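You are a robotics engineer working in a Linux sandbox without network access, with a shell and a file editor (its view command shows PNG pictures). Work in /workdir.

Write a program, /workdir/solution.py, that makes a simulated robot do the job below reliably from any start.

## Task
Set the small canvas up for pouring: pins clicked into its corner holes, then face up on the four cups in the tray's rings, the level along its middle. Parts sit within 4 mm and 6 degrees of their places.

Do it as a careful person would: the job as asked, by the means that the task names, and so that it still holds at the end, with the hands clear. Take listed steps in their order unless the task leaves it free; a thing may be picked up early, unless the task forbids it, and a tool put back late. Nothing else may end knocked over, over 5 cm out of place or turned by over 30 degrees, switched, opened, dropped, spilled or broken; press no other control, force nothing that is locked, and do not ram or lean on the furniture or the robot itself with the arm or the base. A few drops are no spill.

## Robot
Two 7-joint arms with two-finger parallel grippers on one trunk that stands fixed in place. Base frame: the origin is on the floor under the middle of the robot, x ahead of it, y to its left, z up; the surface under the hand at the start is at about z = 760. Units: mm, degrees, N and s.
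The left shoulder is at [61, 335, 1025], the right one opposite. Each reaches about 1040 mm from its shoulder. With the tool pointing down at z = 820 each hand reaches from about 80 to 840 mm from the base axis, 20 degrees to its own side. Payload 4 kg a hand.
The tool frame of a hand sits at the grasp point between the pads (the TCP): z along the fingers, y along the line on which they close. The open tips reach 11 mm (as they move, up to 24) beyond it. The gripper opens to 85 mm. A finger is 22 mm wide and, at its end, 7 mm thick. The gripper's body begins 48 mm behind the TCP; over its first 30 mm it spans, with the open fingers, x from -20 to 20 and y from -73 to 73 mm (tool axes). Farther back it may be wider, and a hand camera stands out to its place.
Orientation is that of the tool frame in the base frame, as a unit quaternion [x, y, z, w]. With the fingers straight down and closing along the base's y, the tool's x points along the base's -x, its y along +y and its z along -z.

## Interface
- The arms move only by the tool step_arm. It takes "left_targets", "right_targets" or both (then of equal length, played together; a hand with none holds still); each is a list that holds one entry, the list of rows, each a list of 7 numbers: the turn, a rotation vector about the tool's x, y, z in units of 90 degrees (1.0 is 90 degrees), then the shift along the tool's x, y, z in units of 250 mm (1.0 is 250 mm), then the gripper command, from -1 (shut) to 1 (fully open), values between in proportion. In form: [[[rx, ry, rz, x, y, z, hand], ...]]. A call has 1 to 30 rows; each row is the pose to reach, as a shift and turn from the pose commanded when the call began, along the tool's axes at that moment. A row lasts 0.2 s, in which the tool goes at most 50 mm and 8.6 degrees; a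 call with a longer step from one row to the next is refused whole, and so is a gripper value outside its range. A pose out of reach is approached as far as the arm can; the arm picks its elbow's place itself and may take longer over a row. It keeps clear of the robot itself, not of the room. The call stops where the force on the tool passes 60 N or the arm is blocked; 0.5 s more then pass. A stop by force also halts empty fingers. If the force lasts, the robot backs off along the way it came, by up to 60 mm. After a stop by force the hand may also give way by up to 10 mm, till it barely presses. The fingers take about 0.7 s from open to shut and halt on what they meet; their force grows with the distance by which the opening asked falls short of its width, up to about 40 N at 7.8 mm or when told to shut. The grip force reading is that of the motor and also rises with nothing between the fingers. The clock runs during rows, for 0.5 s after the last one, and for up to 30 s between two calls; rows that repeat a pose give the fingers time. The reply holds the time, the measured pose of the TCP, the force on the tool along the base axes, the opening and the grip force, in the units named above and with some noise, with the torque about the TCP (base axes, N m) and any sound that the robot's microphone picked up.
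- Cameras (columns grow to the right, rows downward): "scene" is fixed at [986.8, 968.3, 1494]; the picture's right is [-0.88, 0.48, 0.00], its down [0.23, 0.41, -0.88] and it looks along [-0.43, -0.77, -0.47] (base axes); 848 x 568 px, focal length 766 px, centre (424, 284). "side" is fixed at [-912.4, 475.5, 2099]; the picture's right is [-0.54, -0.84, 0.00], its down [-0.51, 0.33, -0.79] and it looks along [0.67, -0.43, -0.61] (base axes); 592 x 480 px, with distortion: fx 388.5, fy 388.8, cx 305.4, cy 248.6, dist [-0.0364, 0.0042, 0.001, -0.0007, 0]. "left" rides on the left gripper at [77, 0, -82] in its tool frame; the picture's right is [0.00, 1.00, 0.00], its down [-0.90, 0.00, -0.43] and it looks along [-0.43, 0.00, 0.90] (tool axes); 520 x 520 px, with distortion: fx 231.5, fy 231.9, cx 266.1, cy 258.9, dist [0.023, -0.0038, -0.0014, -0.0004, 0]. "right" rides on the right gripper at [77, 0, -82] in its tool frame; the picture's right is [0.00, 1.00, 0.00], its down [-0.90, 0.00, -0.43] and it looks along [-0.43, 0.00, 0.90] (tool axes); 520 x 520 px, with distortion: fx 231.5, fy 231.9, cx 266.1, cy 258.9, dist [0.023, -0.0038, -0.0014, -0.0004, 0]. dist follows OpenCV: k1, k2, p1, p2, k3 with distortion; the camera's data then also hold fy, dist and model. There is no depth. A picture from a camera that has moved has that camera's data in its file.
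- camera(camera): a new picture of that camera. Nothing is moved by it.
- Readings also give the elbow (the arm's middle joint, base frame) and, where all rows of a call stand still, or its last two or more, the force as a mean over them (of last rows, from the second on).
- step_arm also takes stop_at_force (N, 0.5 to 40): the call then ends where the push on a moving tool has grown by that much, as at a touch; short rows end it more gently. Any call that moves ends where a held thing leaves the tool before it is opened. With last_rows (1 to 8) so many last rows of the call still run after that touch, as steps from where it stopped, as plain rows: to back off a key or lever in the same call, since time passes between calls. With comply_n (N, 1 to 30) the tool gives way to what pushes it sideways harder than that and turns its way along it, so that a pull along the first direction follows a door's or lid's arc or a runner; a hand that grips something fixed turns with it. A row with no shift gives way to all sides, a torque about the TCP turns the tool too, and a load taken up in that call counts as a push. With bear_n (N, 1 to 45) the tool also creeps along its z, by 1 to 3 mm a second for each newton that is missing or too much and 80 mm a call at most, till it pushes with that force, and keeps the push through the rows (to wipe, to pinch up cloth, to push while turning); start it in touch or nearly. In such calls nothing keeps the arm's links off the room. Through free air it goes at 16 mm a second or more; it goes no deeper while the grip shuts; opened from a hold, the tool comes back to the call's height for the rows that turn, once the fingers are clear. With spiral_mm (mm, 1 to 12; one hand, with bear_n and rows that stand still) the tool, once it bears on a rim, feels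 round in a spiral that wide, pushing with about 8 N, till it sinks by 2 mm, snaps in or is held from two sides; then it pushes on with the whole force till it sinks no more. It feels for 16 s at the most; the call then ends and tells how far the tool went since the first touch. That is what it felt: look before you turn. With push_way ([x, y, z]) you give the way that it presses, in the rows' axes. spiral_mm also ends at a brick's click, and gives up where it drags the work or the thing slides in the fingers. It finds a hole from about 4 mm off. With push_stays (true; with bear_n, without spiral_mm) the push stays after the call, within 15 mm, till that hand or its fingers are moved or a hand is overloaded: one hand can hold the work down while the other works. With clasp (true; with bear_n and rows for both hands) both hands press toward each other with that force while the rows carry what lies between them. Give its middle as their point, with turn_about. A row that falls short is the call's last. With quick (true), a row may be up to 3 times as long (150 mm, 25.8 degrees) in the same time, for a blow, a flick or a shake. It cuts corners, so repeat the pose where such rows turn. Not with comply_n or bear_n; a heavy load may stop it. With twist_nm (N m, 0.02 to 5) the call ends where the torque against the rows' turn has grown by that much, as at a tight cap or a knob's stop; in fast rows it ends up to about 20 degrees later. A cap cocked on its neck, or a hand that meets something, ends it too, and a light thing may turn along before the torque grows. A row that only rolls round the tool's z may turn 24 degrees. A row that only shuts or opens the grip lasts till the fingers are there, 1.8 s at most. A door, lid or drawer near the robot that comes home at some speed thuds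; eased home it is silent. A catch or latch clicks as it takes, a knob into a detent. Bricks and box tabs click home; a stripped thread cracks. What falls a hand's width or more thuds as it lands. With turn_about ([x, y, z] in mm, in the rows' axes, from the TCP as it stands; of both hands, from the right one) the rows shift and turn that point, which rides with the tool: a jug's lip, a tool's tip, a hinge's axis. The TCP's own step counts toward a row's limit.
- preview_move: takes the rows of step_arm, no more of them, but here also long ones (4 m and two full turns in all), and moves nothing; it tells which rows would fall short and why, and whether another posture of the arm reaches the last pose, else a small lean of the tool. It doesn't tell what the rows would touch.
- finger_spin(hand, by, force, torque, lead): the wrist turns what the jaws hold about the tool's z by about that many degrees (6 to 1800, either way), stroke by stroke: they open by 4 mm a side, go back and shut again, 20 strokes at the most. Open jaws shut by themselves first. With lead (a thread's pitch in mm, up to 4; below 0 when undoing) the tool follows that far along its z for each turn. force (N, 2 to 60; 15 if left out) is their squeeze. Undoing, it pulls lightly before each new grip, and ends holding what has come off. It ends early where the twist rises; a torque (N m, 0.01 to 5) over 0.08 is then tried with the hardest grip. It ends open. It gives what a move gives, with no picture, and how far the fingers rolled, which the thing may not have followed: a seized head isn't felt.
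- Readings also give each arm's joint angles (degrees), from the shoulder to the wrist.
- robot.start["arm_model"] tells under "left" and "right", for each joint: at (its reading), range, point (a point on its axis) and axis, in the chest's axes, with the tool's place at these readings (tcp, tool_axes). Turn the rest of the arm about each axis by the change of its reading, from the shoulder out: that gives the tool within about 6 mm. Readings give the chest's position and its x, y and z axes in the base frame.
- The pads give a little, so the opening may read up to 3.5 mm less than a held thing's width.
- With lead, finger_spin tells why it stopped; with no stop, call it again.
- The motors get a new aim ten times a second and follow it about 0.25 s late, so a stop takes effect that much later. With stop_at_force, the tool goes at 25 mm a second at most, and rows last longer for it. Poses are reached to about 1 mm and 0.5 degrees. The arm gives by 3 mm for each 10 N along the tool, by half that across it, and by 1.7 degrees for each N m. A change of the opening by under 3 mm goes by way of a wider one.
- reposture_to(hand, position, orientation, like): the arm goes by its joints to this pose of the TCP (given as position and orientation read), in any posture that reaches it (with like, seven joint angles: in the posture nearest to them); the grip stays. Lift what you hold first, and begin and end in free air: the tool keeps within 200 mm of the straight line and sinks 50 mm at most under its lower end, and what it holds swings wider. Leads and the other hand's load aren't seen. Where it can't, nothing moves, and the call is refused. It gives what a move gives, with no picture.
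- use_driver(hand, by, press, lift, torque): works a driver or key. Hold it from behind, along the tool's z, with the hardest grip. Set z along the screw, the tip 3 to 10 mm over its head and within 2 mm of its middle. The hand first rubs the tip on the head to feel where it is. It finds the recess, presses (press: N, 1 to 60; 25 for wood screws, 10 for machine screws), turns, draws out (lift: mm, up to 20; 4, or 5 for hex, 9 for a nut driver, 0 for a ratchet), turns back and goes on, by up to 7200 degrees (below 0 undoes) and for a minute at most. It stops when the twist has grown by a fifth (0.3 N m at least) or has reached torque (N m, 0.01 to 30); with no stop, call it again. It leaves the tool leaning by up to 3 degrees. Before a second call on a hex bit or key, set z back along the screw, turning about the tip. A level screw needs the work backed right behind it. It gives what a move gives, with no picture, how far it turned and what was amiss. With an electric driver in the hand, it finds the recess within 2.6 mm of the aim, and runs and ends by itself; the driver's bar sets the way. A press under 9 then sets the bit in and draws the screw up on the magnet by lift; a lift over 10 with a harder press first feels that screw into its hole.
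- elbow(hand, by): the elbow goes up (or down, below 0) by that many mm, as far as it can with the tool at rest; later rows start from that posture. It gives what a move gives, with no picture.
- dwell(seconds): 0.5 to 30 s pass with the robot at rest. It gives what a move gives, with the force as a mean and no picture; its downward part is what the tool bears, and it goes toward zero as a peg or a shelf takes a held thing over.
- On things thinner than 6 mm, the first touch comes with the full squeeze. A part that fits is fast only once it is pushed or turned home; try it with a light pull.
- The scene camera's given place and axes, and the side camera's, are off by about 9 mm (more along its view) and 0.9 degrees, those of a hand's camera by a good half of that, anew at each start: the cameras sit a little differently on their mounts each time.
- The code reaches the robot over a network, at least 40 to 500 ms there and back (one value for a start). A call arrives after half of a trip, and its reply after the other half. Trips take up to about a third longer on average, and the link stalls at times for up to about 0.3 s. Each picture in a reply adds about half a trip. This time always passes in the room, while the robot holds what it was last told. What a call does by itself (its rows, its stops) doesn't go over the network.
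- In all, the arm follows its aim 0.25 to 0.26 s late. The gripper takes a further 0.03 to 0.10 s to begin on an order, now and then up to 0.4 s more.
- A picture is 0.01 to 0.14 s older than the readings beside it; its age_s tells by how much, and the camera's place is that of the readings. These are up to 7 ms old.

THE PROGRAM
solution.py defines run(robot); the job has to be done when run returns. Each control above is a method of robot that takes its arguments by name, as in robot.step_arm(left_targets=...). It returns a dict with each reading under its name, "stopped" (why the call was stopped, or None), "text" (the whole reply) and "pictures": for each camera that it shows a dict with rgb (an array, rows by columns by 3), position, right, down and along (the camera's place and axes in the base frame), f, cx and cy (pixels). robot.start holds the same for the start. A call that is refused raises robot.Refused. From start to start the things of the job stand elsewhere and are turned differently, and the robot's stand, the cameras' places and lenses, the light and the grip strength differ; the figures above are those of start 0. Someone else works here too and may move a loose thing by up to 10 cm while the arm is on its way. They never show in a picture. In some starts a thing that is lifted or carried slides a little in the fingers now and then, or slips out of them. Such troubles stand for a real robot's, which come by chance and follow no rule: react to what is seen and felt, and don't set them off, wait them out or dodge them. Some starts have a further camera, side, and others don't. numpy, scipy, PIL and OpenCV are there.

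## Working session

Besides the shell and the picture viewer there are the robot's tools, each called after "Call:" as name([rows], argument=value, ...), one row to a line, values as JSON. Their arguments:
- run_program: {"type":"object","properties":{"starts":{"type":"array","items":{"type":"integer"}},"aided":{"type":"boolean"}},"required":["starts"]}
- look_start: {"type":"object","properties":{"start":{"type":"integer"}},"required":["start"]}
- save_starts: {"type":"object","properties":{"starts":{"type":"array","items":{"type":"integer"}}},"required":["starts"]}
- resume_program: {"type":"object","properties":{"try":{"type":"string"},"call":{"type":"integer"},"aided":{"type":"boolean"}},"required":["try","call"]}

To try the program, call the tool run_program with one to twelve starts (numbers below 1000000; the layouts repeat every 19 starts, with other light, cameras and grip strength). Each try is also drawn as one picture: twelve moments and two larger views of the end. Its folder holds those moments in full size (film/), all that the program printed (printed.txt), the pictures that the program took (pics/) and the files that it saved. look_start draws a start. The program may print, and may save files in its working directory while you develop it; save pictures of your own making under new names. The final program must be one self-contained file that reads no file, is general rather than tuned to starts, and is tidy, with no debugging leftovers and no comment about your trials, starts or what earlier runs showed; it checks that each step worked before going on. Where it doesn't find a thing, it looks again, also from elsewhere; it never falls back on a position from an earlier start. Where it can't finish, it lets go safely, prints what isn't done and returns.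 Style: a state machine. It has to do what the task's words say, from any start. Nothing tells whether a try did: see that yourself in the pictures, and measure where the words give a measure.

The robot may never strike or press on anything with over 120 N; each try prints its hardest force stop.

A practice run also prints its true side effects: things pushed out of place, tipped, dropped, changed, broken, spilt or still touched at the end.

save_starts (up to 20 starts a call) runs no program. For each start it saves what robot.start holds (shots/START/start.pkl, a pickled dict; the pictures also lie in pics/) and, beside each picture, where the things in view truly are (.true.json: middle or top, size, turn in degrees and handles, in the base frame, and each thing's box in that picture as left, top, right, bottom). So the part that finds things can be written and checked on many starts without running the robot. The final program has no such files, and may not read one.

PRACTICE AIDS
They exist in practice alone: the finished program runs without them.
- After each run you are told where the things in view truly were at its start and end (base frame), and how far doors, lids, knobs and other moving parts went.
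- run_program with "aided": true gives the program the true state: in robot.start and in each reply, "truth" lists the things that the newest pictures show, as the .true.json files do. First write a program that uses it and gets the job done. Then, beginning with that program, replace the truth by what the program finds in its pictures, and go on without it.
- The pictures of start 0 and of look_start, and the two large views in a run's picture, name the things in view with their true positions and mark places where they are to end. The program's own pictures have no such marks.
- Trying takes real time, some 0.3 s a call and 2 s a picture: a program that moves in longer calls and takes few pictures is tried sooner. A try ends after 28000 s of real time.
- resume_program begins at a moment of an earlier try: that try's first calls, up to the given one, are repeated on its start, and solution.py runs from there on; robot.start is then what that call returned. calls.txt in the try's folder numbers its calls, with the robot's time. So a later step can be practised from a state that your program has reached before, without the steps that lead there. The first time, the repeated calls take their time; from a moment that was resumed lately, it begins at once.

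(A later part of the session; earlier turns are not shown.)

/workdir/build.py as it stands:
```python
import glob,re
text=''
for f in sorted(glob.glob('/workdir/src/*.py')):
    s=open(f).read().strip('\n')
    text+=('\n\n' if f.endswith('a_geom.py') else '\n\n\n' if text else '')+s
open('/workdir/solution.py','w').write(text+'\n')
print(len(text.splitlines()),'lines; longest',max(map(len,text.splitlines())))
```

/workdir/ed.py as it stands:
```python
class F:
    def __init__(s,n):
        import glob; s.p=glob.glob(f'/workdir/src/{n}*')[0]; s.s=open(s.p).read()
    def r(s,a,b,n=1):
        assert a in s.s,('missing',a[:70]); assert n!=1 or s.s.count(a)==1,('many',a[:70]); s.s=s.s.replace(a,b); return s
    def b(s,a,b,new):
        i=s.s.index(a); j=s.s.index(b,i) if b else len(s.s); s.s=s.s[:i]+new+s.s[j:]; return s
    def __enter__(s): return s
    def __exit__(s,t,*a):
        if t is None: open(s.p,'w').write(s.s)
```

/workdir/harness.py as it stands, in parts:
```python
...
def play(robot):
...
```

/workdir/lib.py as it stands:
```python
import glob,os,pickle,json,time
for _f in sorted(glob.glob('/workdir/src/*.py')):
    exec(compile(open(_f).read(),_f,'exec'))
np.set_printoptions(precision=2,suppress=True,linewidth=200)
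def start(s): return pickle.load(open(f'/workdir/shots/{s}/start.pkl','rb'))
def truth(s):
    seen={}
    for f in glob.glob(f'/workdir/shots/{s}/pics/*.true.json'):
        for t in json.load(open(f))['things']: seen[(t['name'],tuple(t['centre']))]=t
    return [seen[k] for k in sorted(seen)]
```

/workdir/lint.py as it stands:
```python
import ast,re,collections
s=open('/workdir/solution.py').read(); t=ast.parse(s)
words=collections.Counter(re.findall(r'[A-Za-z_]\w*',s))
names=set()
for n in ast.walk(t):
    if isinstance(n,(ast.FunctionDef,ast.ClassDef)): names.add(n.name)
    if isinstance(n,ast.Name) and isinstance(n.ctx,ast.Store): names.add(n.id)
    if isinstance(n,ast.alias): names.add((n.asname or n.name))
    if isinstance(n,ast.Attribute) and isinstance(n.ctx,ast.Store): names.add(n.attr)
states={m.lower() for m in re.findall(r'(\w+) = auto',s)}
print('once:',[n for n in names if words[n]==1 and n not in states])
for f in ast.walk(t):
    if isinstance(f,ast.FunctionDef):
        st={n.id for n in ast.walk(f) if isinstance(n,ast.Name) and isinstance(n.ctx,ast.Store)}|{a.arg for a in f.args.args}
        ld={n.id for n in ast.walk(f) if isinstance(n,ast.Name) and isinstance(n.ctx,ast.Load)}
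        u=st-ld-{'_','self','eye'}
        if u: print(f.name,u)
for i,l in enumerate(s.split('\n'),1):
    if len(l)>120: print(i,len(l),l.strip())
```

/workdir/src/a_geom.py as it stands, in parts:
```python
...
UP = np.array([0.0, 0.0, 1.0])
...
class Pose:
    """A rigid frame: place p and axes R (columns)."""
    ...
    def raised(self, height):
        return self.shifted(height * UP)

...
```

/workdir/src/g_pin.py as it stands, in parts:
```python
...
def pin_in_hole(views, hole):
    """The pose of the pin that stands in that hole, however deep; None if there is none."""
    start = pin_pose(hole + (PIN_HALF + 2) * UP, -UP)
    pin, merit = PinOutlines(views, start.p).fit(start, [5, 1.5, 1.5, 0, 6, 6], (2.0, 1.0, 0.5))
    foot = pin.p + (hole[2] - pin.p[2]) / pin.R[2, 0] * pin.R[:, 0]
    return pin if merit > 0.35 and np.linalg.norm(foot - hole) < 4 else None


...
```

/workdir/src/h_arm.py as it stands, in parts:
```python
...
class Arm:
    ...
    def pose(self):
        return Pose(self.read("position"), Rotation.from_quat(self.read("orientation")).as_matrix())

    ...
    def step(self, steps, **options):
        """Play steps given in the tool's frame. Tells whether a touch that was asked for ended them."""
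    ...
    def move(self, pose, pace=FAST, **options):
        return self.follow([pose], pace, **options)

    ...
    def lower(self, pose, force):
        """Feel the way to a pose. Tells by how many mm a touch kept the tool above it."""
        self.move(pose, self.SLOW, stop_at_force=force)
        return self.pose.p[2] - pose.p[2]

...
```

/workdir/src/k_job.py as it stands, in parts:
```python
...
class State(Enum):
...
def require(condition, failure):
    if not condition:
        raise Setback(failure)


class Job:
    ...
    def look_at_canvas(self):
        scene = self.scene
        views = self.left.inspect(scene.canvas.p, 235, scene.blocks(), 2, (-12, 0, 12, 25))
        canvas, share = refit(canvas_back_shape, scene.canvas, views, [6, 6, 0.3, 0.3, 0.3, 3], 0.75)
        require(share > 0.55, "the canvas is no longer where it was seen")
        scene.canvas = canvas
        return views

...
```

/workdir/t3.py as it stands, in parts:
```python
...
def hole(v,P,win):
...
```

Call:
resume_program(try="043_start398", call=189, aided=true)

```text
start 398: the program ran to its end; ended at 391 s after 0 calls; force stops 0; side effects: none; picture: runs/045_start398/film.png
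truly, at the start (base frame, mm): drip tray middle [720.0, 50.0, 776.0], turned -90.0 degrees; riser cup middle [534.0, 56.0, 793.0], turned -62.0 degrees; riser cup middle [730.0, -296.0, 793.0], turned 119.0 degrees; riser cup middle [744.0, -163.0, 793.0], turned -75.0 degrees; riser cup middle [849.0, -154.0, 793.0], turned 89.0 degrees; small canvas middle [778.0, 349.0, 777.0], turned -101.0 degrees; pocket level middle [523.0, -157.0, 783.0], turned -107.0 degrees; giant push pin middle [509.0, 228.0, 769.0], turned -172.0 degrees; giant push pin middle [585.0, 184.0, 777.0], turned 106.0 degrees; giant push pin middle [570.0, 426.0, 777.0], turned 100.0 degrees; giant push pin middle [542.0, 331.0, 777.0], turned -66.0 degrees; cork block middle [585.0, 310.0, 776.0], turned -90.0 degrees; blue work board middle [685.0, 50.0, 764.0], turned -90.0 degrees
truly, at the end (base frame, mm): drip tray middle [720.0, 50.0, 776.0], turned -90.0 degrees; riser cup middle [534.0, 56.0, 793.0], turned -62.0 degrees; riser cup middle [730.0, -296.0, 793.0], turned 119.0 degrees; riser cup middle [744.0, -163.0, 793.0], turned -75.0 degrees; riser cup middle [849.0, -154.0, 793.0], turned 89.0 degrees; small canvas middle [779.0, 349.0, 777.0], turned -101.0 degrees; pocket level middle [523.0, -157.0, 783.0], turned -107.0 degrees; giant push pin middle [736.0, 444.0, 798.0], turned 164.0 degrees; giant push pin middle [822.0, 253.0, 793.0], turned 64.0 degrees; giant push pin middle [854.0, 422.0, 793.0], turned 139.0 degrees; cork block middle [585.0, 310.0, 776.0], turned -90.0 degrees; stand cup middle [938.0, 473.0, 786.0], turned -80.0 degrees; pour stand leaflet middle [683.0, 726.0, 893.0], turned -61.0 degrees; teal paint bottle middle [974.0, 142.0, 870.0],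 turned -91.0 degrees; blue work board middle [685.0, 50.0, 764.0], turned -90.0 degrees; gold paint bottle middle [973.0, 97.0, 870.0], turned -91.0 degrees
{'stopped': None, 't': 391.0, 'left_position': [727.1, 427.3, 816.4], 'left_orientation': [0.76, 0.447, 0.412, -0.229], 'left_ft_force': [0.2, 0.3, -0.1], 'left_mean force': [-0.01, -0.04, 0.21], 'left_wrist_torque': [0.0, 0.02, -0.01], 'left_gripper_width': 30.1, 'left_grasp_force': 0.1, 'left_joint angles': [43.4, 74.2, 60.6, 85.1, -3.0, 24.3, -81.7], 'left_elbow': [360.8, 56.3, 1133.1]}
```

Call:
resume_program(try="043_start398", call=201, aided=true)

```text
start 398: the program ran to its end; ended at 418 s after 0 calls; force stops 0; side effects: none; picture: runs/046_start398/film.png
truly, at the start (base frame, mm): drip tray middle [720.0, 50.0, 776.0], turned -90.0 degrees; riser cup middle [534.0, 56.0, 793.0], turned -62.0 degrees; riser cup middle [730.0, -296.0, 793.0], turned 119.0 degrees; riser cup middle [744.0, -163.0, 793.0], turned -75.0 degrees; riser cup middle [849.0, -154.0, 793.0], turned 89.0 degrees; small canvas middle [778.0, 349.0, 777.0], turned -101.0 degrees; pocket level middle [523.0, -157.0, 783.0], turned -107.0 degrees; giant push pin middle [509.0, 228.0, 769.0], turned -172.0 degrees; giant push pin middle [585.0, 184.0, 777.0], turned 106.0 degrees; giant push pin middle [570.0, 426.0, 777.0], turned 100.0 degrees; giant push pin middle [542.0, 331.0, 777.0], turned -66.0 degrees; cork block middle [585.0, 310.0, 776.0], turned -90.0 degrees; blue work board middle [685.0, 50.0, 764.0], turned -90.0 degrees
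truly, at the end (base frame, mm): drip tray middle [720.0, 50.0, 776.0], turned -90.0 degrees; riser cup middle [534.0, 56.0, 793.0], turned -62.0 degrees; riser cup middle [730.0, -296.0, 793.0], turned 119.0 degrees; riser cup middle [744.0, -163.0, 793.0], turned -75.0 degrees; riser cup middle [849.0, -154.0, 793.0], turned 89.0 degrees; small canvas middle [779.0, 349.0, 777.0], turned -101.0 degrees; pocket level middle [523.0, -157.0, 783.0], turned -107.0 degrees; giant push pin middle [509.0, 228.0, 769.0], turned -172.0 degrees; giant push pin middle [737.0, 445.0, 794.0], turned 163.0 degrees; giant push pin middle [822.0, 254.0, 793.0], turned 63.0 degrees; giant push pin middle [855.0, 422.0, 793.0], turned 139.0 degrees; stand cup middle [938.0, 473.0, 786.0], turned -80.0 degrees; cork block middle [585.0, 310.0, 776.0], turned -90.0 degrees; pour stand leaflet middle [683.0, 726.0, 893.0], turned -61.0 degrees; teal paint bottle middle [974.0, 142.0, 870.0], turned -91.0 degrees; blue work board middle [685.0, 50.0, 764.0], turned -90.0 degrees
truly, parts that move: dryer switch slides from 0 (shut) to 16 (open) mm: -0 at the start, -0 to -0 on the way, -0 at the end
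{'stopped': None, 't': 417.7, 'left_position': [741.7, 448.2, 837.2], 'left_orientation': [-0.502, 0.865, -0.003, 0.011], 'left_ft_force': [0.2, 0.3, -0.1], 'left_mean force': [-0.06, -0.06, 0.37], 'left_wrist_torque': [0.0, 0.02, -0.01], 'left_gripper_width': 30.9, 'left_grasp_force': 0.1, 'left_joint angles': [-12.9, 64.3, -11.0, 37.8, 10.3, 77.2, 125.8], 'left_elbow': [427.8, 419.3, 1207.1]}
```

```bash
cd /workdir && cat > solution.py <<'E'
def run(robot):
    s = robot.start
    print(s['text'][:900])
    print([t for t in robot.camera(camera="scene").get('truth',[]) if 'pin' in t['name'] and t['centre'][0]<760 and t['centre'][0]>700])
E
for r in runs/04[01]_*; do awk '/== .* PRESS_PIN/{p=1;print FILENAME;next} /^==/{p=0} p' $r/log.txt | grep -E "runs/|asked|heard|PinOut|fit  |!!" | sed 's/  */ /g' | cut -c1-200; done
```

```text
runs/040_start100007/log.txt
 > fit from <756.7 177.1 801.7 y-180.0 e-90.0 z90.0> [<757.4 176.9 804.0 y157.6 e-88.7 z88.8> 1.14]
102 step l 5 t275 [770.3 176.4 832.5] yaw1 z13 F [ 4.3 0.5 14.8] w 0.0 11.1 [ 15 59 5 51 -2 57 -13] {'heard': 'snap'}
runs/040_start100011/log.txt
 > fit from <811.9 202.2 801.8 y-180.0 e-90.0 z90.0> [<812.3 202.3 804.5 y-128.3 e-89.4 z89.6> 1.23]
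94 step l 5 t214 [823.8 201.6 836.7] yaw0 z13 F [-2. 0.8 3.3] w 0.1 29.3 [ 8 69 -12 28 14 70 -14] 5 : as much as was asked {'heard': 'snap'}
runs/040_start100011/log.txt
 > fit from <730.6 352.2 801.7 y-180.0 e-90.0 z90.0> [<731.0 352.5 803.9 y-141.5 e-89.0 z89.2> 1.42]
182 step l 5 t386 [734.6 353.5 839.6] yaw0 z1 F [-1.6 -0.6 5.8] w 0.0 28.3 [ -8 62 -19 44 18 76 -6] 5 : as much as was asked 
183 step l 4 t388 [732.6 356.2 831.9] yaw0 z0 F [-5. 3.4 25.1] w 0.0 29.9 [ -8 63 -19 44 18 75 -6] {'heard': 'snap'}
runs/040_start100024/log.txt
 > fit from <704.5 359.2 801.5 y-180.0 e-90.0 z90.0> [<704.5 359.2 801.5 y-180.0 e-90.0 z90.0> 0.00]
!! PRESS_PIN: the pin isn't in its hole
runs/040_start100027/log.txt
 > fit from <711.0 101.4 801.5 y-180.0 e-90.0 z90.0> [<711.2 101.3 804.5 y134.8 e-89.6 z89.7> 1.08]
95 step l 5 t212 [712.5 98.9 836.6] yaw-150 z0 F [-0.1 -0.4 1.6] w 0.0 25.5 [ 14 66 -19 35 18 80 124] 4 : as much as was asked {'heard': 'snap'}
runs/041_start200004/log.txt
 > fit from <756.6 177.0 801.6 y-180.0 e-90.0 z90.0> [<757.2 177.7 803.8 y-117.7 e-88.4 z89.3> 1.19]
124 step l 5 t285 [771.2 177.4 833.8] yaw-0 z14 F [-0.5 0.3 3.1] w 0.0 19.1 [ 14 59 3 51 0 57 -13] 5 : as much as was asked {'heard': 'snap'}
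runs/041_start200005/log.txt
 > fit from <712.9 98.9 801.1 y-180.0 e-90.0 z90.0> [<713.4 98.6 802.9 y133.0 e-88.9 z89.2> 1.14]
92 step l 5 t206 [714.2 99.1 836.2] yaw-120 z0 F [0.6 1.1 0.6] w 0.2 21.4 [ 21 65 5 34 -4 80 102] 4 : as much as was asked {'heard': 'snap'}
runs/041_start200007/log.txt
 > fit from <817.7 231.2 801.1 y-180.0 e-90.0 z90.0> [<818.3 231.6 803.2 y-126.8 e-88.2 z88.9> 1.35]
90 step l 5 t214 [828.9 230.7 833.6] yaw0 z13 F [ 4.3 -0.2 16.3] w 0.1 24.5 [ 8 69 0 29 2 69 -9] {'heard': 'snap'}
runs/041_start200007/log.txt
 > fit from <717.3 297.0 801.3 y-180.0 e-90.0 z90.0> [<718.1 297.1 803.6 y-144.1 e-88.3 z88.6> 1.24]
160 step l 5 t352 [721.1 298.3 839.2] yaw0 z0 F [-1.2 -1. 5.4] w 0.0 24.8 [ 0 59 -7 49 7 72 -6] 5 : as much as was asked 
161 step l 4 t354 [721.6 303.4 832.1] yaw0 z1 F [-4.5 5.7 26.2] w 0.0 25.0 [ 0 60 -7 49 7 71 -6] {'heard': 'snap'}
runs/041_start200008/log.txt
 > fit from <811.4 203.0 801.6 y-180.0 e-90.0 z90.0> [<812.5 203.0 803.4 y-172.4 e-88.3 z88.3> 1.18]
92 step l 5 t222 [824.9 203. 834.4] yaw0 z13 F [ 5.5 0.4 15.8] w 0.2 10.9 [ 5 72 -30 27 32 72 -18] {'heard': 'snap'}
```

Call:
resume_program(try="043_start398", call=200, aided=true)

```text
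start 398: the program ran to its end; ended at 416 s after 1 calls; force stops 0; side effects: push pin is still touched; picture: runs/047_start398/film.png
truly, at the start (base frame, mm): drip tray middle [720.0, 50.0, 776.0], turned -90.0 degrees; riser cup middle [534.0, 56.0, 793.0], turned -62.0 degrees; riser cup middle [730.0, -296.0, 793.0], turned 119.0 degrees; riser cup middle [744.0, -163.0, 793.0], turned -75.0 degrees; riser cup middle [849.0, -154.0, 793.0], turned 89.0 degrees; small canvas middle [778.0, 349.0, 777.0], turned -101.0 degrees; pocket level middle [523.0, -157.0, 783.0], turned -107.0 degrees; giant push pin middle [509.0, 228.0, 769.0], turned -172.0 degrees; giant push pin middle [585.0, 184.0, 777.0], turned 106.0 degrees; giant push pin middle [570.0, 426.0, 777.0], turned 100.0 degrees; giant push pin middle [542.0, 331.0, 777.0], turned -66.0 degrees; cork block middle [585.0, 310.0, 776.0], turned -90.0 degrees; blue work board middle [685.0, 50.0, 764.0], turned -90.0 degrees
truly, at the end (base frame, mm): drip tray middle [720.0, 50.0, 776.0], turned -90.0 degrees; riser cup middle [534.0, 56.0, 793.0], turned -62.0 degrees; riser cup middle [730.0, -296.0, 793.0], turned 119.0 degrees; riser cup middle [744.0, -163.0, 793.0], turned -75.0 degrees; riser cup middle [849.0, -154.0, 793.0], turned 89.0 degrees; small canvas middle [779.0, 349.0, 777.0], turned -101.0 degrees; pocket level middle [523.0, -157.0, 783.0], turned -107.0 degrees; giant push pin middle [509.0, 228.0, 769.0], turned -172.0 degrees; giant push pin middle [738.0, 445.0, 794.0], turned 164.0 degrees; giant push pin middle [822.0, 254.0, 793.0], turned 63.0 degrees; giant push pin middle [855.0, 422.0, 793.0], turned 139.0 degrees; stand cup middle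 [938.0, 473.0, 786.0], turned -80.0 degrees; cork block middle [585.0, 310.0, 776.0], turned -90.0 degrees; pour stand leaflet middle [683.0, 726.0, 893.0], turned -61.0 degrees; teal paint bottle middle [974.0, 142.0, 870.0], turned -91.0 degrees; blue work board middle [685.0, 50.0, 764.0], turned -90.0 degrees
truly, parts that move: dryer switch slides from 0 (shut) to 16 (open) mm: -0 at the start, -0 to -0 on the way, -0 at the end
t: 415.6
left_position: [741.9, 447.9, 837.0]
left_orientation: [-0.501, 0.865, -0.004, 0.012]
left_ft_force: [-0.5, -0.5, 4.3]
left_wrist_torque: [-0.06, 0.04, 0.02]
left_gripper_width: 0.0
left_grasp_force: 28.8
left_joint angles: [-13.0, 64.3, -11.0, 38.0, 10.2, 76.9, 125.9]
left_elbow: [427.6, 421.8, 1207.6]
right_position: [401.2, -410.0, 1060.0]
right_orientation: [1.0, 0.0, 0.0, -0.001]
right_ft_force: [-0.1, 0.3, 0.6]
right_wrist_torque: [-0.02, -0.02, 0.04]
right_gripper_width: 85.2
right_grasp_force: 0.0
right_joint angles: [-36.0, 7.6, -25.7, 96.7, 3.3, 76.6, 9.7]
right_elbow: [96.2, -365.2, 1441.6]
left joints allow a turn about the tool's z of: [50.0, -320.0]
chest position: [-0.1, -0.1, 1024.9]
chest axes: [[1.0, 0.0, 0.0002], [0.0, 1.0, 0.0001], [-0.0002, -0.0001, 1.0]]
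heard: snap
stops so far: 1
stopped in row 4 (left hand): the arm was blocked; the commanded pose is now
[{'name': 'giant push pin', 'centre': [738.0, 445.0, 794.0], 'size': [18.0, 18.0, 38.0], 'yaw': 164.0, 'tilt': 2, 'foot_top_z': [774.0, 813.0]}]
```

```bash
cd /workdir && cat > solution.py <<'E'
def show(tag,s): print(tag,s['t'],s['left_position'],s['left_ft_force'],s.get('heard'),s['stopped'])
def run(robot):
    show('start',robot.start)
    row=lambda z:[0,0,0,0,0,z/250,-1]
    show('touch',robot.step_arm(left_targets=[[row(8),row(16)]],stop_at_force=3))
    for f in (12,16,20,25,30,36):
        r=robot.step_arm(left_targets=[[row(0)]*5],bear_n=f,comply_n=1); show(f,r)
    print([t for t in robot.camera(camera="scene").get('truth',[]) if 'pin' in t['name'] and t['centre'][0]<760 and t['centre'][0]>700])
E
grep -n "def pin_in_hole" -A16 src/g_pin.py
```

```text
121:def pin_in_hole(views, hole):
122-    """The pose of the pin that stands in that hole, however deep; None if there is none."""
123-    start = pin_pose(hole + (PIN_HALF + 2) * UP, -UP)
124-    pin, merit = PinOutlines(views, start.p).fit(start, [5, 1.5, 1.5, 0, 6, 6], (2.0, 1.0, 0.5))
125-    foot = pin.p + (hole[2] - pin.p[2]) / pin.R[2, 0] * pin.R[:, 0]
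126-    return pin if merit > 0.35 and np.linalg.norm(foot - hole) < 4 else None
127-
128-
129-def pin_block(pin):
130-    axis = pin.R[:, 0]
131-    return Block(pin.p, pin.yaw, [8 * np.hypot(*axis[:2]), 0], pin.p[2] + PIN_RADIUS + 9 * abs(axis[2]), PIN_RADIUS + 1)
```

Call:
resume_program(try="043_start398", call=197, aided=true)

```text
start 398: the program ran to its end; ended at 421 s after 8 calls; force stops 0; side effects: push pin is still touched; picture: runs/048_start398/film.png
truly, at the start (base frame, mm): drip tray middle [720.0, 50.0, 776.0], turned -90.0 degrees; riser cup middle [534.0, 56.0, 793.0], turned -62.0 degrees; riser cup middle [730.0, -296.0, 793.0], turned 119.0 degrees; riser cup middle [744.0, -163.0, 793.0], turned -75.0 degrees; riser cup middle [849.0, -154.0, 793.0], turned 89.0 degrees; small canvas middle [778.0, 349.0, 777.0], turned -101.0 degrees; pocket level middle [523.0, -157.0, 783.0], turned -107.0 degrees; giant push pin middle [509.0, 228.0, 769.0], turned -172.0 degrees; giant push pin middle [585.0, 184.0, 777.0], turned 106.0 degrees; giant push pin middle [570.0, 426.0, 777.0], turned 100.0 degrees; giant push pin middle [542.0, 331.0, 777.0], turned -66.0 degrees; cork block middle [585.0, 310.0, 776.0], turned -90.0 degrees; blue work board middle [685.0, 50.0, 764.0], turned -90.0 degrees
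truly, at the end (base frame, mm): drip tray middle [720.0, 50.0, 776.0], turned -90.0 degrees; riser cup middle [534.0, 56.0, 793.0], turned -62.0 degrees; riser cup middle [730.0, -296.0, 793.0], turned 119.0 degrees; riser cup middle [744.0, -163.0, 793.0], turned -75.0 degrees; riser cup middle [849.0, -154.0, 793.0], turned 89.0 degrees; small canvas middle [779.0, 354.0, 795.0], turned -101.0 degrees; pocket level middle [523.0, -157.0, 783.0], turned -107.0 degrees; giant push pin middle [509.0, 228.0, 769.0], turned -172.0 degrees; giant push pin middle [737.0, 449.0, 789.0], turned 164.0 degrees; giant push pin middle [822.0, 265.0, 833.0], turned 63.0 degrees; giant push pin middle [855.0, 428.0, 794.0], turned 140.0 degrees; stand cup middle [938.0, 473.0, 786.0], turned -80.0 degrees; cork block middle [585.0, 310.0, 776.0], turned -90.0 degrees; pour stand leaflet middle [683.0, 726.0, 893.0], turned -61.0 degrees; teal paint bottle middle [974.0, 142.0, 870.0], turned -91.0 degrees; dryer switch middle [888.0, 828.0, 788.0], slid to -0.0 (shut 0.0, open 16.0)
truly, parts that move: dryer switch slides from 0 (shut) to 16 (open) mm: -0 at the start, -0 to -0 on the way, -0 at the end
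start 409.2 [736.2, 443.2, 849.9] [0.2, 0.3, -0.1] None None
touch 410.7 [736.9, 443.4, 840.4] [-0.1, 0.0, 0.8] None stopped in row 2 (left hand): the force on the tool changed by as much as was asked; the commanded pose now lies on the row's line, as far along as the tool got
12 412.4 [737.7, 443.6, 839.1] [-1.7, -0.2, 10.5] None None
16 414.1 [737.8, 445.6, 836.4] [-2.4, 0.8, 14.4] None None
20 415.9 [736.9, 446.4, 835.7] [-0.9, 1.1, 19.2] None None
25 417.6 [736.3, 446.7, 835.5] [-2.0, 1.3, 24.3] None None
30 419.3 [736.4, 448.8, 832.8] [-1.1, 1.2, 28.9] snap None
36 421.0 [736.3, 451.7, 831.9] [-2.0, 3.4, 35.9] None None
[{'name': 'giant push pin', 'centre': [737.0, 449.0, 789.0], 'size': [18.0, 18.0, 38.0], 'yaw': 164.0, 'tilt': 8, 'foot_top_z': [768.0, 809.0]}]
```

```bash
cd /workdir && python - <<'E'
from ed import F
with F('h') as f:
    f.r('''    def rise(self, height):
''','''    def bear_down(self, force, rows, **options):
        """Push straight down with that force on what the tool touches."""
        self.step([Pose()] * rows, bear_n=force, push_way=(self.pose.R.T @ -UP).tolist(), **options)

    def rise(self, height):
''')
    f.r('''"spiral_mm" not in options''','''"bear_n" not in options''')
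with F('k') as f:
    f.r('''arm.step([Pose()] * 3, bear_n=9, spiral_mm=4, push_way=(arm.pose.R.T @ -UP).tolist())''','''arm.bear_down(9, 3, spiral_mm=4)''')
    f.r('''            raise
        require(entered, "the needle doesn't find its hole")
        scene.filled.add(corner)
        if self.rig.snaps > snaps:
            self.clicked.add(corner)
''','''            raise
        finally:
            if self.rig.snaps > snaps:
                self.clicked.add(corner)
        require(entered, "the needle doesn't find its hole")
        scene.filled.add(corner)
''')
    f.b('''        for force in (18, 26, 34, 40):''','''    # ------------------------------------------------------------ cups''','''        require(arm.lower(press.raised(-20), 3) > 1.5, "the fingertips miss the pin's knob")
        for force in (18, 26, 34, 42):
            if self.rig.snaps == snaps:
                arm.bear_down(force, 6)
        if self.rig.snaps > snaps:
            self.clicked.add(corner)
        arm.move(press, Arm.CREEP)      # a canvas that juts over the board tips up, and is let down gently
        arm.rise(40)
        if corner not in self.clicked:
            pin = pin_in_hole(self.look_at_canvas(), scene.hole(corner))
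            require(pin and pin.p[2] - PIN_HALF - scene.hole(corner)[2] < 1.5, "the pin doesn't click home")
            self.clicked.add(corner)
        return State.CHOOSE

''')
    f.r('(3.0, 3.0), bear_n=3','Arm.CREEP, bear_n=3')
with F('h') as f:
    f.r('FAST, CARRY, SLOW = (45.0, 8.0), (25.0, 7.0), (10.0, 3.0)  ','FAST, CARRY, SLOW, CREEP = (45.0, 8.0), (25.0, 7.0), (10.0, 3.0), (3.0, 3.0)  ')
E
python build.py && python lint.py; grep -H "== .* PRESS_PIN" runs/04[01]_*/log.txt; ls runs/041_start200007
```

```text
2265 lines; longest 120
once: ['__matmul__']
runs/040_start100007/log.txt:== 95 PRESS_PIN real 266
runs/040_start100011/log.txt:== 87 PRESS_PIN real 174
runs/040_start100011/log.txt:== 174 PRESS_PIN real 307
runs/040_start100024/log.txt:== 104 PRESS_PIN real 190
runs/040_start100027/log.txt:== 85 PRESS_PIN real 173
runs/041_start200004/log.txt:== 116 PRESS_PIN real 301
runs/041_start200005/log.txt:== 83 PRESS_PIN real 227
runs/041_start200007/log.txt:== 83 PRESS_PIN real 245
runs/041_start200007/log.txt:== 151 PRESS_PIN real 404
runs/041_start200008/log.txt:== 84 PRESS_PIN real 241
calls.txt
film.png
log.txt
printed.txt
solution.py
states.pkl
views.pkl
```

Call:
resume_program(try="043_start398", call=190)

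```text
start 398: the program crashed; ended at 392 s after 0 calls; force stops 0; side effects: none; picture: runs/049_start398/film.png
truly, at the start (base frame, mm): drip tray middle [720.0, 50.0, 776.0], turned -90.0 degrees; riser cup middle [534.0, 56.0, 793.0], turned -62.0 degrees; riser cup middle [730.0, -296.0, 793.0], turned 119.0 degrees; riser cup middle [744.0, -163.0, 793.0], turned -75.0 degrees; riser cup middle [849.0, -154.0, 793.0], turned 89.0 degrees; small canvas middle [778.0, 349.0, 777.0], turned -101.0 degrees; pocket level middle [523.0, -157.0, 783.0], turned -107.0 degrees; giant push pin middle [509.0, 228.0, 769.0], turned -172.0 degrees; giant push pin middle [585.0, 184.0, 777.0], turned 106.0 degrees; giant push pin middle [570.0, 426.0, 777.0], turned 100.0 degrees; giant push pin middle [542.0, 331.0, 777.0], turned -66.0 degrees; cork block middle [585.0, 310.0, 776.0], turned -90.0 degrees; blue work board middle [685.0, 50.0, 764.0], turned -90.0 degrees
truly, at the end (base frame, mm): drip tray middle [720.0, 50.0, 776.0], turned -90.0 degrees; riser cup middle [534.0, 56.0, 793.0], turned -62.0 degrees; riser cup middle [730.0, -296.0, 793.0], turned 119.0 degrees; riser cup middle [744.0, -163.0, 793.0], turned -75.0 degrees; riser cup middle [849.0, -154.0, 793.0], turned 89.0 degrees; small canvas middle [779.0, 349.0, 777.0], turned -101.0 degrees; pocket level middle [523.0, -157.0, 783.0], turned -107.0 degrees; giant push pin middle [736.0, 444.0, 798.0], turned 164.0 degrees; giant push pin middle [822.0, 253.0, 793.0], turned 64.0 degrees; giant push pin middle [854.0, 422.0, 793.0], turned 139.0 degrees; cork block middle [585.0, 310.0, 776.0], turned -90.0 degrees; stand cup middle [938.0, 473.0, 786.0],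 turned -80.0 degrees; pour stand leaflet middle [683.0, 726.0, 893.0], turned -61.0 degrees; teal paint bottle middle [974.0, 142.0, 870.0], turned -91.0 degrees; blue work board middle [685.0, 50.0, 764.0], turned -90.0 degrees; gold paint bottle middle [973.0, 97.0, 870.0], turned -91.0 degrees
Traceback (most recent call last):
  File "solution.py", line 2263, in run
    job = Job(robot)
  File "solution.py", line 1528, in __init__
    self.left, self.right = self.arms = Arm(self.rig, "left"), Arm(self.rig, "right")
                                        ~~~^^^^^^^^^^^^^^^^^^
  File "solution.py", line 1017, in __init__
    rgb = start["pictures"][side]["rgb"]
          ~~~~~~~~~~~~~~~~~^^^^^^
KeyError: 'left'
```

```bash
cd /workdir && cp solution.py sol.py && cat > res_stub.py <<'E'
import sys; sys.path.insert(0,'/workdir')
import sol, numpy as np
from PIL import Image
def run(robot):
    robot.start['pictures']={s:{'rgb':np.array(Image.open(f'/workdir/runs/043_start398/pics/000_{s}.png').convert('RGB'))} for s in('left','right')}
    b0=sol.Arm.bear_down
    def bear(a,f,n,**o):
        b0(a,f,n,**o); r=a.rig.reading; print('bear',f,r['left_position'],r['left_ft_force'],r.get('heard'),r['stopped'])
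    sol.Arm.bear_down=bear
    p0=sol.pin_in_hole
    def pih(v,h):
        p=p0(v,h)
        if p and len(v)==2: print('pin',h.round(),'high by',round(p.p[2]-sol.PIN_HALF-h[2],2))
        return p
    sol.pin_in_hole=pih
    r0=sol.Job.refit_tray
    def rt(j,v):
        r=r0(j,v); print('tray',r); return r
    sol.Job.refit_tray=rt
    sol.run(robot)
E
cp res_stub.py solution.py
```

```text
(no output)
```

Call:
resume_program(try="043_start398", call=190)

```text
start 398: the program ran to its end; ended at 1310 s after 488 calls; force stops 0; side effects: none; picture: runs/050_start398/film.png
truly, at the start (base frame, mm): drip tray middle [720.0, 50.0, 776.0], turned -90.0 degrees; riser cup middle [534.0, 56.0, 793.0], turned -62.0 degrees; riser cup middle [730.0, -296.0, 793.0], turned 119.0 degrees; riser cup middle [744.0, -163.0, 793.0], turned -75.0 degrees; riser cup middle [849.0, -154.0, 793.0], turned 89.0 degrees; small canvas middle [778.0, 349.0, 777.0], turned -101.0 degrees; pocket level middle [523.0, -157.0, 783.0], turned -107.0 degrees; giant push pin middle [509.0, 228.0, 769.0], turned -172.0 degrees; giant push pin middle [585.0, 184.0, 777.0], turned 106.0 degrees; giant push pin middle [570.0, 426.0, 777.0], turned 100.0 degrees; giant push pin middle [542.0, 331.0, 777.0], turned -66.0 degrees; cork block middle [585.0, 310.0, 776.0], turned -90.0 degrees; blue work board middle [685.0, 50.0, 764.0], turned -90.0 degrees
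truly, at the end (base frame, mm): drip tray middle [720.0, 50.0, 776.0], turned -90.0 degrees; riser cup middle [660.0, 136.0, 797.0], turned -47.0 degrees; riser cup middle [660.0, -36.0, 797.0], turned 119.0 degrees; riser cup middle [781.0, 136.0, 797.0], turned -89.0 degrees; riser cup middle [780.0, -36.0, 797.0], turned 89.0 degrees; small canvas middle [720.0, 50.0, 855.0], turned -90.0 degrees; pocket level middle [720.0, 51.0, 879.0], turned 90.0 degrees; giant push pin middle [779.0, 136.0, 839.0], turned 5.0 degrees; cork block middle [585.0, 310.0, 776.0], turned -90.0 degrees
truly, parts that move: teal paint bottle nozzle turns from 0 (shut) to 180 (open) degrees: 0 at the start, 0 to 0 on the way, 0 at the end; dark blue paint bottle nozzle turns from 0 (shut) to 180 (open) degrees: 0 at the start, 0 to 0 on the way, 0 at the end
pin [822. 254. 786.] high by 0.41
bear 18 [830.8, 253.4, 837.6] [-1.9, -0.1, 16.7] None None
bear 26 [831.5, 253.2, 837.1] [-5.2, 0.4, 25.6] None None
bear 34 [832.3, 253.0, 836.9] [-7.2, 1.4, 33.7] None None
bear 42 [835.0, 252.6, 837.8] [-0.8, 0.7, 2.6] None stopped in row 6 (left hand): the arm was blocked; the commanded pose is now the measured one
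pin [824. 253. 787.] high by 0.56
pin [855. 421. 787.] high by 0.54
bear 18 [860.5, 421.7, 836.6] [1.2, -0.6, 15.3] None None
bear 26 [865.0, 421.7, 834.8] [6.0, 0.0, 23.4] None None
bear 34 [868.2, 422.0, 834.1] [-1.2, -1.0, 2.4] None stopped in row 6 (left hand): the arm was blocked; the commanded pose is now the measured one
bear 42 [877.7, 422.8, 824.7] [0.8, -0.1, -1.3] None stopped in row 6 (left hand): the arm was blocked (hand on something outside); the commanded pose is now the measured one
pin [856. 421. 787.] high by 1.07
pin [738. 442. 786.] high by 4.82
bear 18 [738.3, 442.1, 835.2] [-2.6, 0.9, 14.0] snap None
PICK_PIN: the pin is no longer where it was seen
tray True
tray True
tray True
tray True
tray True
LIFT_CANVAS: the canvas has shifted in the left hand
RECOVER: the left arm stopped in row 3 (left hand): the held thing left the tool; the commanded pose is now the measured one
tray True
LAY_LEVEL: the right arm stopped in row 8 (right hand): the held thing left the tool; the commanded pose is now the measured one
PICK_LEVEL: the fingers missed the level
The canvas is set up for pouring.
```

```bash
cd /workdir && python - <<'E'
from ed import F
with F('h') as f:
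    f.r('''        """Push straight down with that force on what the tool touches."""
        self.step(''','''        """Push straight down with that force on what the tool touches. Tells whether the call was stopped."""
        return self.step(''')
with F('k') as f:
    f.r('''        for force in (18, 26, 34, 42):
            if self.rig.snaps == snaps:
                arm.bear_down(force, 6)
''','''        for force in (18, 25, 32, 38):
            if self.rig.snaps > snaps or arm.bear_down(force, 6):
                break
''')
E
python build.py && python lint.py && cp solution.py sol.py; cat > solution.py <<'E'
import sys,os; sys.path.insert(0,'/workdir')
import harness,cfg
def run(robot):
    s=int(os.getcwd().split('start')[-1].split('_')[0]); late=robot.start['t']>300
    cfg.TRY='040' if s<200000 else '041'
    cfg.CALL={100007:95,100011:174 if late else 87,100027:85,200004:116,200005:83,200007:151 if late else 83,200008:84}[s]; cfg.STEPS=3
    harness.play(robot)
E
```

```text
2265 lines; longest 120
once: ['__matmul__']
```

Call:
resume_program(try="040_start100007", call=95, aided=true)

```text
start 100007: the program ran to its end; ended at 264 s after 4 calls; force stops 0; side effects: none; picture: runs/051_start100007/film.png
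truly, at the start (base frame, mm): drip tray middle [610.0, -82.0, 776.0], turned -89.0 degrees; riser cup middle [443.0, -174.0, 793.0], turned 45.0 degrees; riser cup middle [589.0, -486.0, 790.0], turned -79.0 degrees; riser cup middle [704.0, -290.0, 793.0], turned -180.0 degrees; riser cup middle [684.0, -392.0, 793.0], turned 121.0 degrees; small canvas middle [674.0, 241.0, 777.0], turned -3.0 degrees; pocket level middle [467.0, -412.0, 783.0], turned 97.0 degrees; giant push pin middle [523.0, 105.0, 777.0], turned -88.0 degrees; giant push pin middle [517.0, 188.0, 777.0], turned 25.0 degrees; giant push pin middle [426.0, -36.0, 777.0], turned 67.0 degrees; giant push pin middle [420.0, -104.0, 777.0], turned -7.0 degrees; cork block middle [473.0, 176.0, 776.0], turned -89.0 degrees; blue work board middle [575.0, -83.0, 764.0], turned -89.0 degrees
truly, at the end (base frame, mm): drip tray middle [610.0, -82.0, 776.0], turned -89.0 degrees; riser cup middle [443.0, -174.0, 793.0], turned 45.0 degrees; riser cup middle [589.0, -486.0, 790.0], turned -79.0 degrees; riser cup middle [704.0, -290.0, 793.0], turned -180.0 degrees; riser cup middle [684.0, -392.0, 793.0], turned 121.0 degrees; small canvas middle [674.0, 241.0, 777.0], turned -2.0 degrees; pocket level middle [467.0, -412.0, 783.0], turned 97.0 degrees; giant push pin middle [523.0, 105.0, 777.0], turned -88.0 degrees; giant push pin middle [517.0, 188.0, 777.0], turned 25.0 degrees; giant push pin middle [691.0, 135.0, 777.0], turned 134.0 degrees; giant push pin middle [420.0, -104.0, 777.0], turned -7.0 degrees; cork block middle [473.0, 176.0, 776.0], turned -89.0 degrees; teal paint bottle middle [874.0, -8.0, 870.0], turned -91.0 degrees; blue work board middle [575.0, -83.0, 764.0],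 turned -89.0 degrees; gold paint bottle middle [873.0, -53.0, 870.0], turned -91.0 degrees; stand cup middle [838.0, 323.0, 786.0], turned -80.0 degrees
truly, parts that move: teal paint bottle nozzle turns from 0 (shut) to 180 (open) degrees: 0 at the start, 0 to 0 on the way, 0 at the end
99 PRESS_PIN: the pin isn't in its hole
calls 99 setbacks 1 real 11
```

Call:
resume_program(try="040_start100011", call=174, aided=true)

```text
start 100011: the program ran to its end; ended at 372 s after 4 calls; force stops 0; side effects: none; picture: runs/052_start100011/film.png
truly, at the start (base frame, mm): drip tray middle [670.0, -50.0, 776.0], turned -90.0 degrees; riser cup middle [475.0, -173.0, 793.0], turned -30.0 degrees; riser cup middle [606.0, -446.0, 791.0], turned 34.0 degrees; riser cup middle [740.0, -265.0, 793.0], turned 50.0 degrees; riser cup middle [747.0, -441.0, 792.0], turned 87.0 degrees; small canvas middle [718.0, 250.0, 777.0], turned 118.0 degrees; pocket level middle [485.0, -321.0, 783.0], turned -107.0 degrees; giant push pin middle [495.0, 249.0, 777.0], turned 155.0 degrees; giant push pin middle [489.0, 48.0, 777.0], turned 88.0 degrees; giant push pin middle [490.0, 124.0, 777.0], turned 91.0 degrees; giant push pin middle [577.0, 261.0, 777.0], turned -33.0 degrees; cork block middle [535.0, 210.0, 776.0], turned -90.0 degrees; blue work board middle [635.0, -50.0, 764.0], turned -90.0 degrees; paint cup middle [810.0, -625.0, 816.0], turned -70.0 degrees; stand cup middle [887.0, -475.0, 786.0], turned -10.0 degrees; teal paint bottle middle [924.0, 42.0, 870.0], turned -91.0 degrees
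truly, at the end (base frame, mm): drip tray middle [640.0, -81.0, 776.0], turned -90.0 degrees; riser cup middle [475.0, -173.0, 793.0], turned -30.0 degrees; riser cup middle [606.0, -446.0, 791.0], turned 34.0 degrees; riser cup middle [740.0, -265.0, 793.0], turned 50.0 degrees; riser cup middle [747.0, -441.0, 792.0], turned 87.0 degrees; small canvas middle [718.0, 250.0, 777.0], turned 119.0 degrees; pocket level middle [485.0, -321.0, 783.0], turned -107.0 degrees; giant push pin middle [495.0, 249.0, 777.0], turned 155.0 degrees; giant push pin middle [706.0, 145.0, 793.0], turned 112.0 degrees; giant push pin middle [812.0, 203.0, 793.0], turned -54.0 degrees; giant push pin middle [718.0, 256.0, 780.0], turned 165.0 degrees; cork block middle [535.0, 210.0, 776.0], turned -90.0 degrees; blue work board middle [635.0, -50.0, 764.0], turned -90.0 degrees; teal paint bottle middle [924.0, 42.0, 870.0], turned -91.0 degrees; gold paint bottle middle [923.0, -3.0, 870.0], turned -91.0 degrees; cream paint bottle middle [924.0, -47.0, 870.0], turned -91.0 degrees
truly, parts that move: teal paint bottle nozzle turns from 0 (shut) to 180 (open) degrees: 0 at the start, 0 to 0 on the way, 0 at the end
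178 PRESS_PIN: the pin isn't in its hole
calls 178 setbacks 1 real 10
```

Call:
resume_program(try="041_start200007", call=83, aided=true)

```text
start 200007: the program ran to its end; ended at 215 s after 10 calls; force stops 0; side effects: none; picture: runs/053_start200007/film.png
truly, at the start (base frame, mm): drip tray middle [670.0, -100.0, 776.0], turned -90.0 degrees; riser cup middle [474.0, -343.0, 793.0], turned -99.0 degrees; riser cup middle [624.0, -502.0, 790.0], turned 137.0 degrees; riser cup middle [795.0, -297.0, 793.0], turned 17.0 degrees; riser cup middle [728.0, -474.0, 793.0], turned 91.0 degrees; small canvas middle [720.0, 193.0, 777.0], turned -123.0 degrees; pocket level middle [478.0, -221.0, 783.0], turned 84.0 degrees; giant push pin middle [442.0, -24.0, 769.0], turned -21.0 degrees; giant push pin middle [567.0, 235.0, 777.0], turned 162.0 degrees; giant push pin middle [499.0, -51.0, 777.0], turned 117.0 degrees; giant push pin middle [466.0, 95.0, 773.0], turned -67.0 degrees; cork block middle [535.0, 160.0, 776.0], turned -90.0 degrees; blue work board middle [635.0, -100.0, 764.0], turned -90.0 degrees
truly, at the end (base frame, mm): drip tray middle [670.0, -100.0, 776.0], turned -90.0 degrees; riser cup middle [474.0, -343.0, 793.0], turned -99.0 degrees; riser cup middle [624.0, -502.0, 790.0], turned 137.0 degrees; riser cup middle [795.0, -297.0, 793.0], turned 17.0 degrees; riser cup middle [728.0, -474.0, 793.0], turned 91.0 degrees; small canvas middle [720.0, 193.0, 777.0], turned -123.0 degrees; pocket level middle [478.0, -221.0, 783.0], turned 84.0 degrees; giant push pin middle [442.0, -24.0, 769.0], turned -21.0 degrees; giant push pin middle [567.0, 235.0, 777.0], turned 162.0 degrees; giant push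 pin middle [817.0, 232.0, 793.0], turned 142.0 degrees; giant push pin middle [466.0, 95.0, 773.0], turned -67.0 degrees; stand cup middle [888.0, 323.0, 786.0], turned -80.0 degrees; teal paint bottle middle [924.0, -8.0, 870.0], turned -91.0 degrees; teal paint bottle cap middle [981.0, -9.0, 870.0], turned -91.0 degrees; gold paint bottle middle [923.0, -53.0, 870.0], turned -91.0 degrees; teal paint bottle nozzle middle [999.0, -10.0, 870.0], turned to 0.0 degrees (shut 0.0, open 180.0)
truly, parts that move: teal paint bottle nozzle turns from 0 (shut) to 180 (open) degrees: 0 at the start, 0 to 0 on the way, 0 at the end
calls 93 setbacks 0 real 25
```

Call:
resume_program(try="041_start200007", call=151, aided=true)

```text
start 200007: the program ran to its end; ended at 337 s after 4 calls; force stops 0; side effects: none; picture: runs/054_start200007/film.png
truly, at the start (base frame, mm): drip tray middle [670.0, -100.0, 776.0], turned -90.0 degrees; riser cup middle [474.0, -343.0, 793.0], turned -99.0 degrees; riser cup middle [624.0, -502.0, 790.0], turned 137.0 degrees; riser cup middle [795.0, -297.0, 793.0], turned 17.0 degrees; riser cup middle [728.0, -474.0, 793.0], turned 91.0 degrees; small canvas middle [720.0, 193.0, 777.0], turned -123.0 degrees; pocket level middle [478.0, -221.0, 783.0], turned 84.0 degrees; giant push pin middle [442.0, -24.0, 769.0], turned -21.0 degrees; giant push pin middle [567.0, 235.0, 777.0], turned 162.0 degrees; giant push pin middle [499.0, -51.0, 777.0], turned 117.0 degrees; giant push pin middle [466.0, 95.0, 773.0], turned -67.0 degrees; cork block middle [535.0, 160.0, 776.0], turned -90.0 degrees; blue work board middle [635.0, -100.0, 764.0], turned -90.0 degrees
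truly, at the end (base frame, mm): drip tray middle [670.0, -100.0, 776.0], turned -90.0 degrees; riser cup middle [474.0, -343.0, 793.0], turned -99.0 degrees; riser cup middle [624.0, -502.0, 790.0], turned 137.0 degrees; riser cup middle [795.0, -297.0, 793.0], turned 17.0 degrees; riser cup middle [728.0, -474.0, 793.0], turned 91.0 degrees; small canvas middle [720.0, 193.0, 777.0], turned -122.0 degrees; pocket level middle [478.0, -221.0, 783.0], turned 84.0 degrees; giant push pin middle [721.0, 299.0, 804.0], turned -59.0 degrees; giant push pin middle [567.0, 235.0, 777.0], turned 162.0 degrees; giant push pin middle [817.0, 234.0, 794.0], turned 143.0 degrees; giant push pin middle [466.0, 95.0, 773.0], turned -67.0 degrees; cork block middle [535.0, 160.0, 776.0], turned -90.0 degrees; stand cup middle [888.0, 323.0, 786.0], turned -80.0 degrees; teal paint bottle middle [924.0, -8.0, 870.0], turned -91.0 degrees; gold paint bottle middle [923.0, -53.0, 870.0], turned -91.0 degrees; teal paint bottle cap middle [981.0, -9.0, 870.0], turned -91.0 degrees
truly, parts that move: teal paint bottle nozzle turns from 0 (shut) to 180 (open) degrees: 0 at the start, 0 to 0 on the way, 0 at the end
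155 PRESS_PIN: the pin isn't in its hole
calls 155 setbacks 1 real 9
```

Call:
resume_program(try="041_start200008", call=84, aided=true)

```text
start 200008: the program ran to its end; ended at 224 s after 12 calls; force stops 0; side effects: none; picture: runs/055_start200008/film.png
truly, at the start (base frame, mm): drip tray middle [670.0, -50.0, 776.0], turned -90.0 degrees; riser cup middle [475.0, -173.0, 793.0], turned -30.0 degrees; riser cup middle [606.0, -446.0, 791.0], turned 34.0 degrees; riser cup middle [740.0, -265.0, 793.0], turned 50.0 degrees; riser cup middle [747.0, -441.0, 792.0], turned 87.0 degrees; small canvas middle [718.0, 250.0, 777.0], turned 118.0 degrees; pocket level middle [485.0, -321.0, 783.0], turned -107.0 degrees; giant push pin middle [495.0, 249.0, 777.0], turned 155.0 degrees; giant push pin middle [489.0, 48.0, 777.0], turned 88.0 degrees; giant push pin middle [490.0, 124.0, 777.0], turned 91.0 degrees; giant push pin middle [577.0, 261.0, 777.0], turned -33.0 degrees; cork block middle [535.0, 210.0, 776.0], turned -90.0 degrees; blue work board middle [635.0, -50.0, 764.0], turned -90.0 degrees
truly, at the end (base frame, mm): drip tray middle [670.0, -50.0, 776.0], turned -90.0 degrees; riser cup middle [475.0, -173.0, 793.0], turned -30.0 degrees; riser cup middle [606.0, -446.0, 791.0], turned 34.0 degrees; riser cup middle [740.0, -265.0, 793.0], turned 50.0 degrees; riser cup middle [747.0, -441.0, 792.0], turned 87.0 degrees; small canvas middle [718.0, 249.0, 777.0], turned 118.0 degrees; pocket level middle [485.0, -321.0, 783.0], turned -107.0 degrees; giant push pin middle [495.0, 249.0, 777.0], turned 155.0 degrees; giant push pin middle [489.0, 48.0, 777.0], turned 88.0 degrees; giant push pin middle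 [811.0, 202.0, 793.0], turned -56.0 degrees; giant push pin middle [577.0, 261.0, 777.0], turned -33.0 degrees; teal paint bottle middle [924.0, 42.0, 870.0], turned -91.0 degrees; stand cup middle [888.0, 373.0, 786.0], turned -80.0 degrees; gold paint bottle middle [923.0, -3.0, 870.0], turned -91.0 degrees; cream paint bottle middle [924.0, -47.0, 870.0], turned -91.0 degrees; cork block middle [535.0, 210.0, 776.0], turned -90.0 degrees
truly, parts that move: teal paint bottle nozzle turns from 0 (shut) to 180 (open) degrees: 0 at the start, 0 to 0 on the way, 0 at the end
calls 96 setbacks 0 real 33
```

Call:
resume_program(try="041_start200005", call=83, aided=true)

```text
start 200005: the program ran to its end; ended at 204 s after 11 calls; force stops 0; side effects: none; picture: runs/056_start200005/film.png
truly, at the start (base frame, mm): drip tray middle [622.0, -86.0, 776.0], turned -91.0 degrees; riser cup middle [530.0, -268.0, 793.0], turned -6.0 degrees; riser cup middle [429.0, -134.0, 793.0], turned 111.0 degrees; riser cup middle [674.0, -489.0, 790.0], turned -85.0 degrees; riser cup middle [649.0, -386.0, 793.0], turned -13.0 degrees; small canvas middle [654.0, 186.0, 777.0], turned -91.0 degrees; pocket level middle [506.0, -377.0, 783.0], turned -176.0 degrees; giant push pin middle [536.0, 262.0, 777.0], turned -32.0 degrees; giant push pin middle [475.0, 48.0, 777.0], turned -11.0 degrees; giant push pin middle [462.0, 242.0, 777.0], turned -29.0 degrees; giant push pin middle [435.0, -34.0, 777.0], turned 54.0 degrees; cork block middle [493.0, 177.0, 776.0], turned -91.0 degrees; blue work board middle [587.0, -85.0, 764.0], turned -91.0 degrees
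truly, at the end (base frame, mm): drip tray middle [622.0, -86.0, 776.0], turned -91.0 degrees; riser cup middle [530.0, -268.0, 793.0], turned -6.0 degrees; riser cup middle [429.0, -134.0, 793.0], turned 111.0 degrees; riser cup middle [674.0, -489.0, 790.0], turned -85.0 degrees; riser cup middle [649.0, -386.0, 793.0], turned -13.0 degrees; small canvas middle [654.0, 186.0, 777.0], turned -92.0 degrees; pocket level middle [506.0, -377.0, 783.0], turned -176.0 degrees; giant push pin middle [536.0, 262.0, 777.0], turned -32.0 degrees; giant push pin middle [711.0, 99.0, 793.0], turned 36.0 degrees; giant push pin middle [462.0, 242.0, 777.0], turned -29.0 degrees; giant push pin middle [435.0, -34.0, 777.0], turned 54.0 degrees; teal paint bottle middle [874.0, -8.0, 870.0], turned -91.0 degrees; gold paint bottle middle [873.0, -53.0, 870.0], turned -91.0 degrees; blue work board middle [587.0, -85.0, 764.0], turned -91.0 degrees; teal paint bottle cap middle [931.0, -9.0, 870.0], turned -91.0 degrees; cream paint bottle middle [874.0, -97.0, 870.0], turned -91.0 degrees
calls 94 setbacks 0 real 33
```

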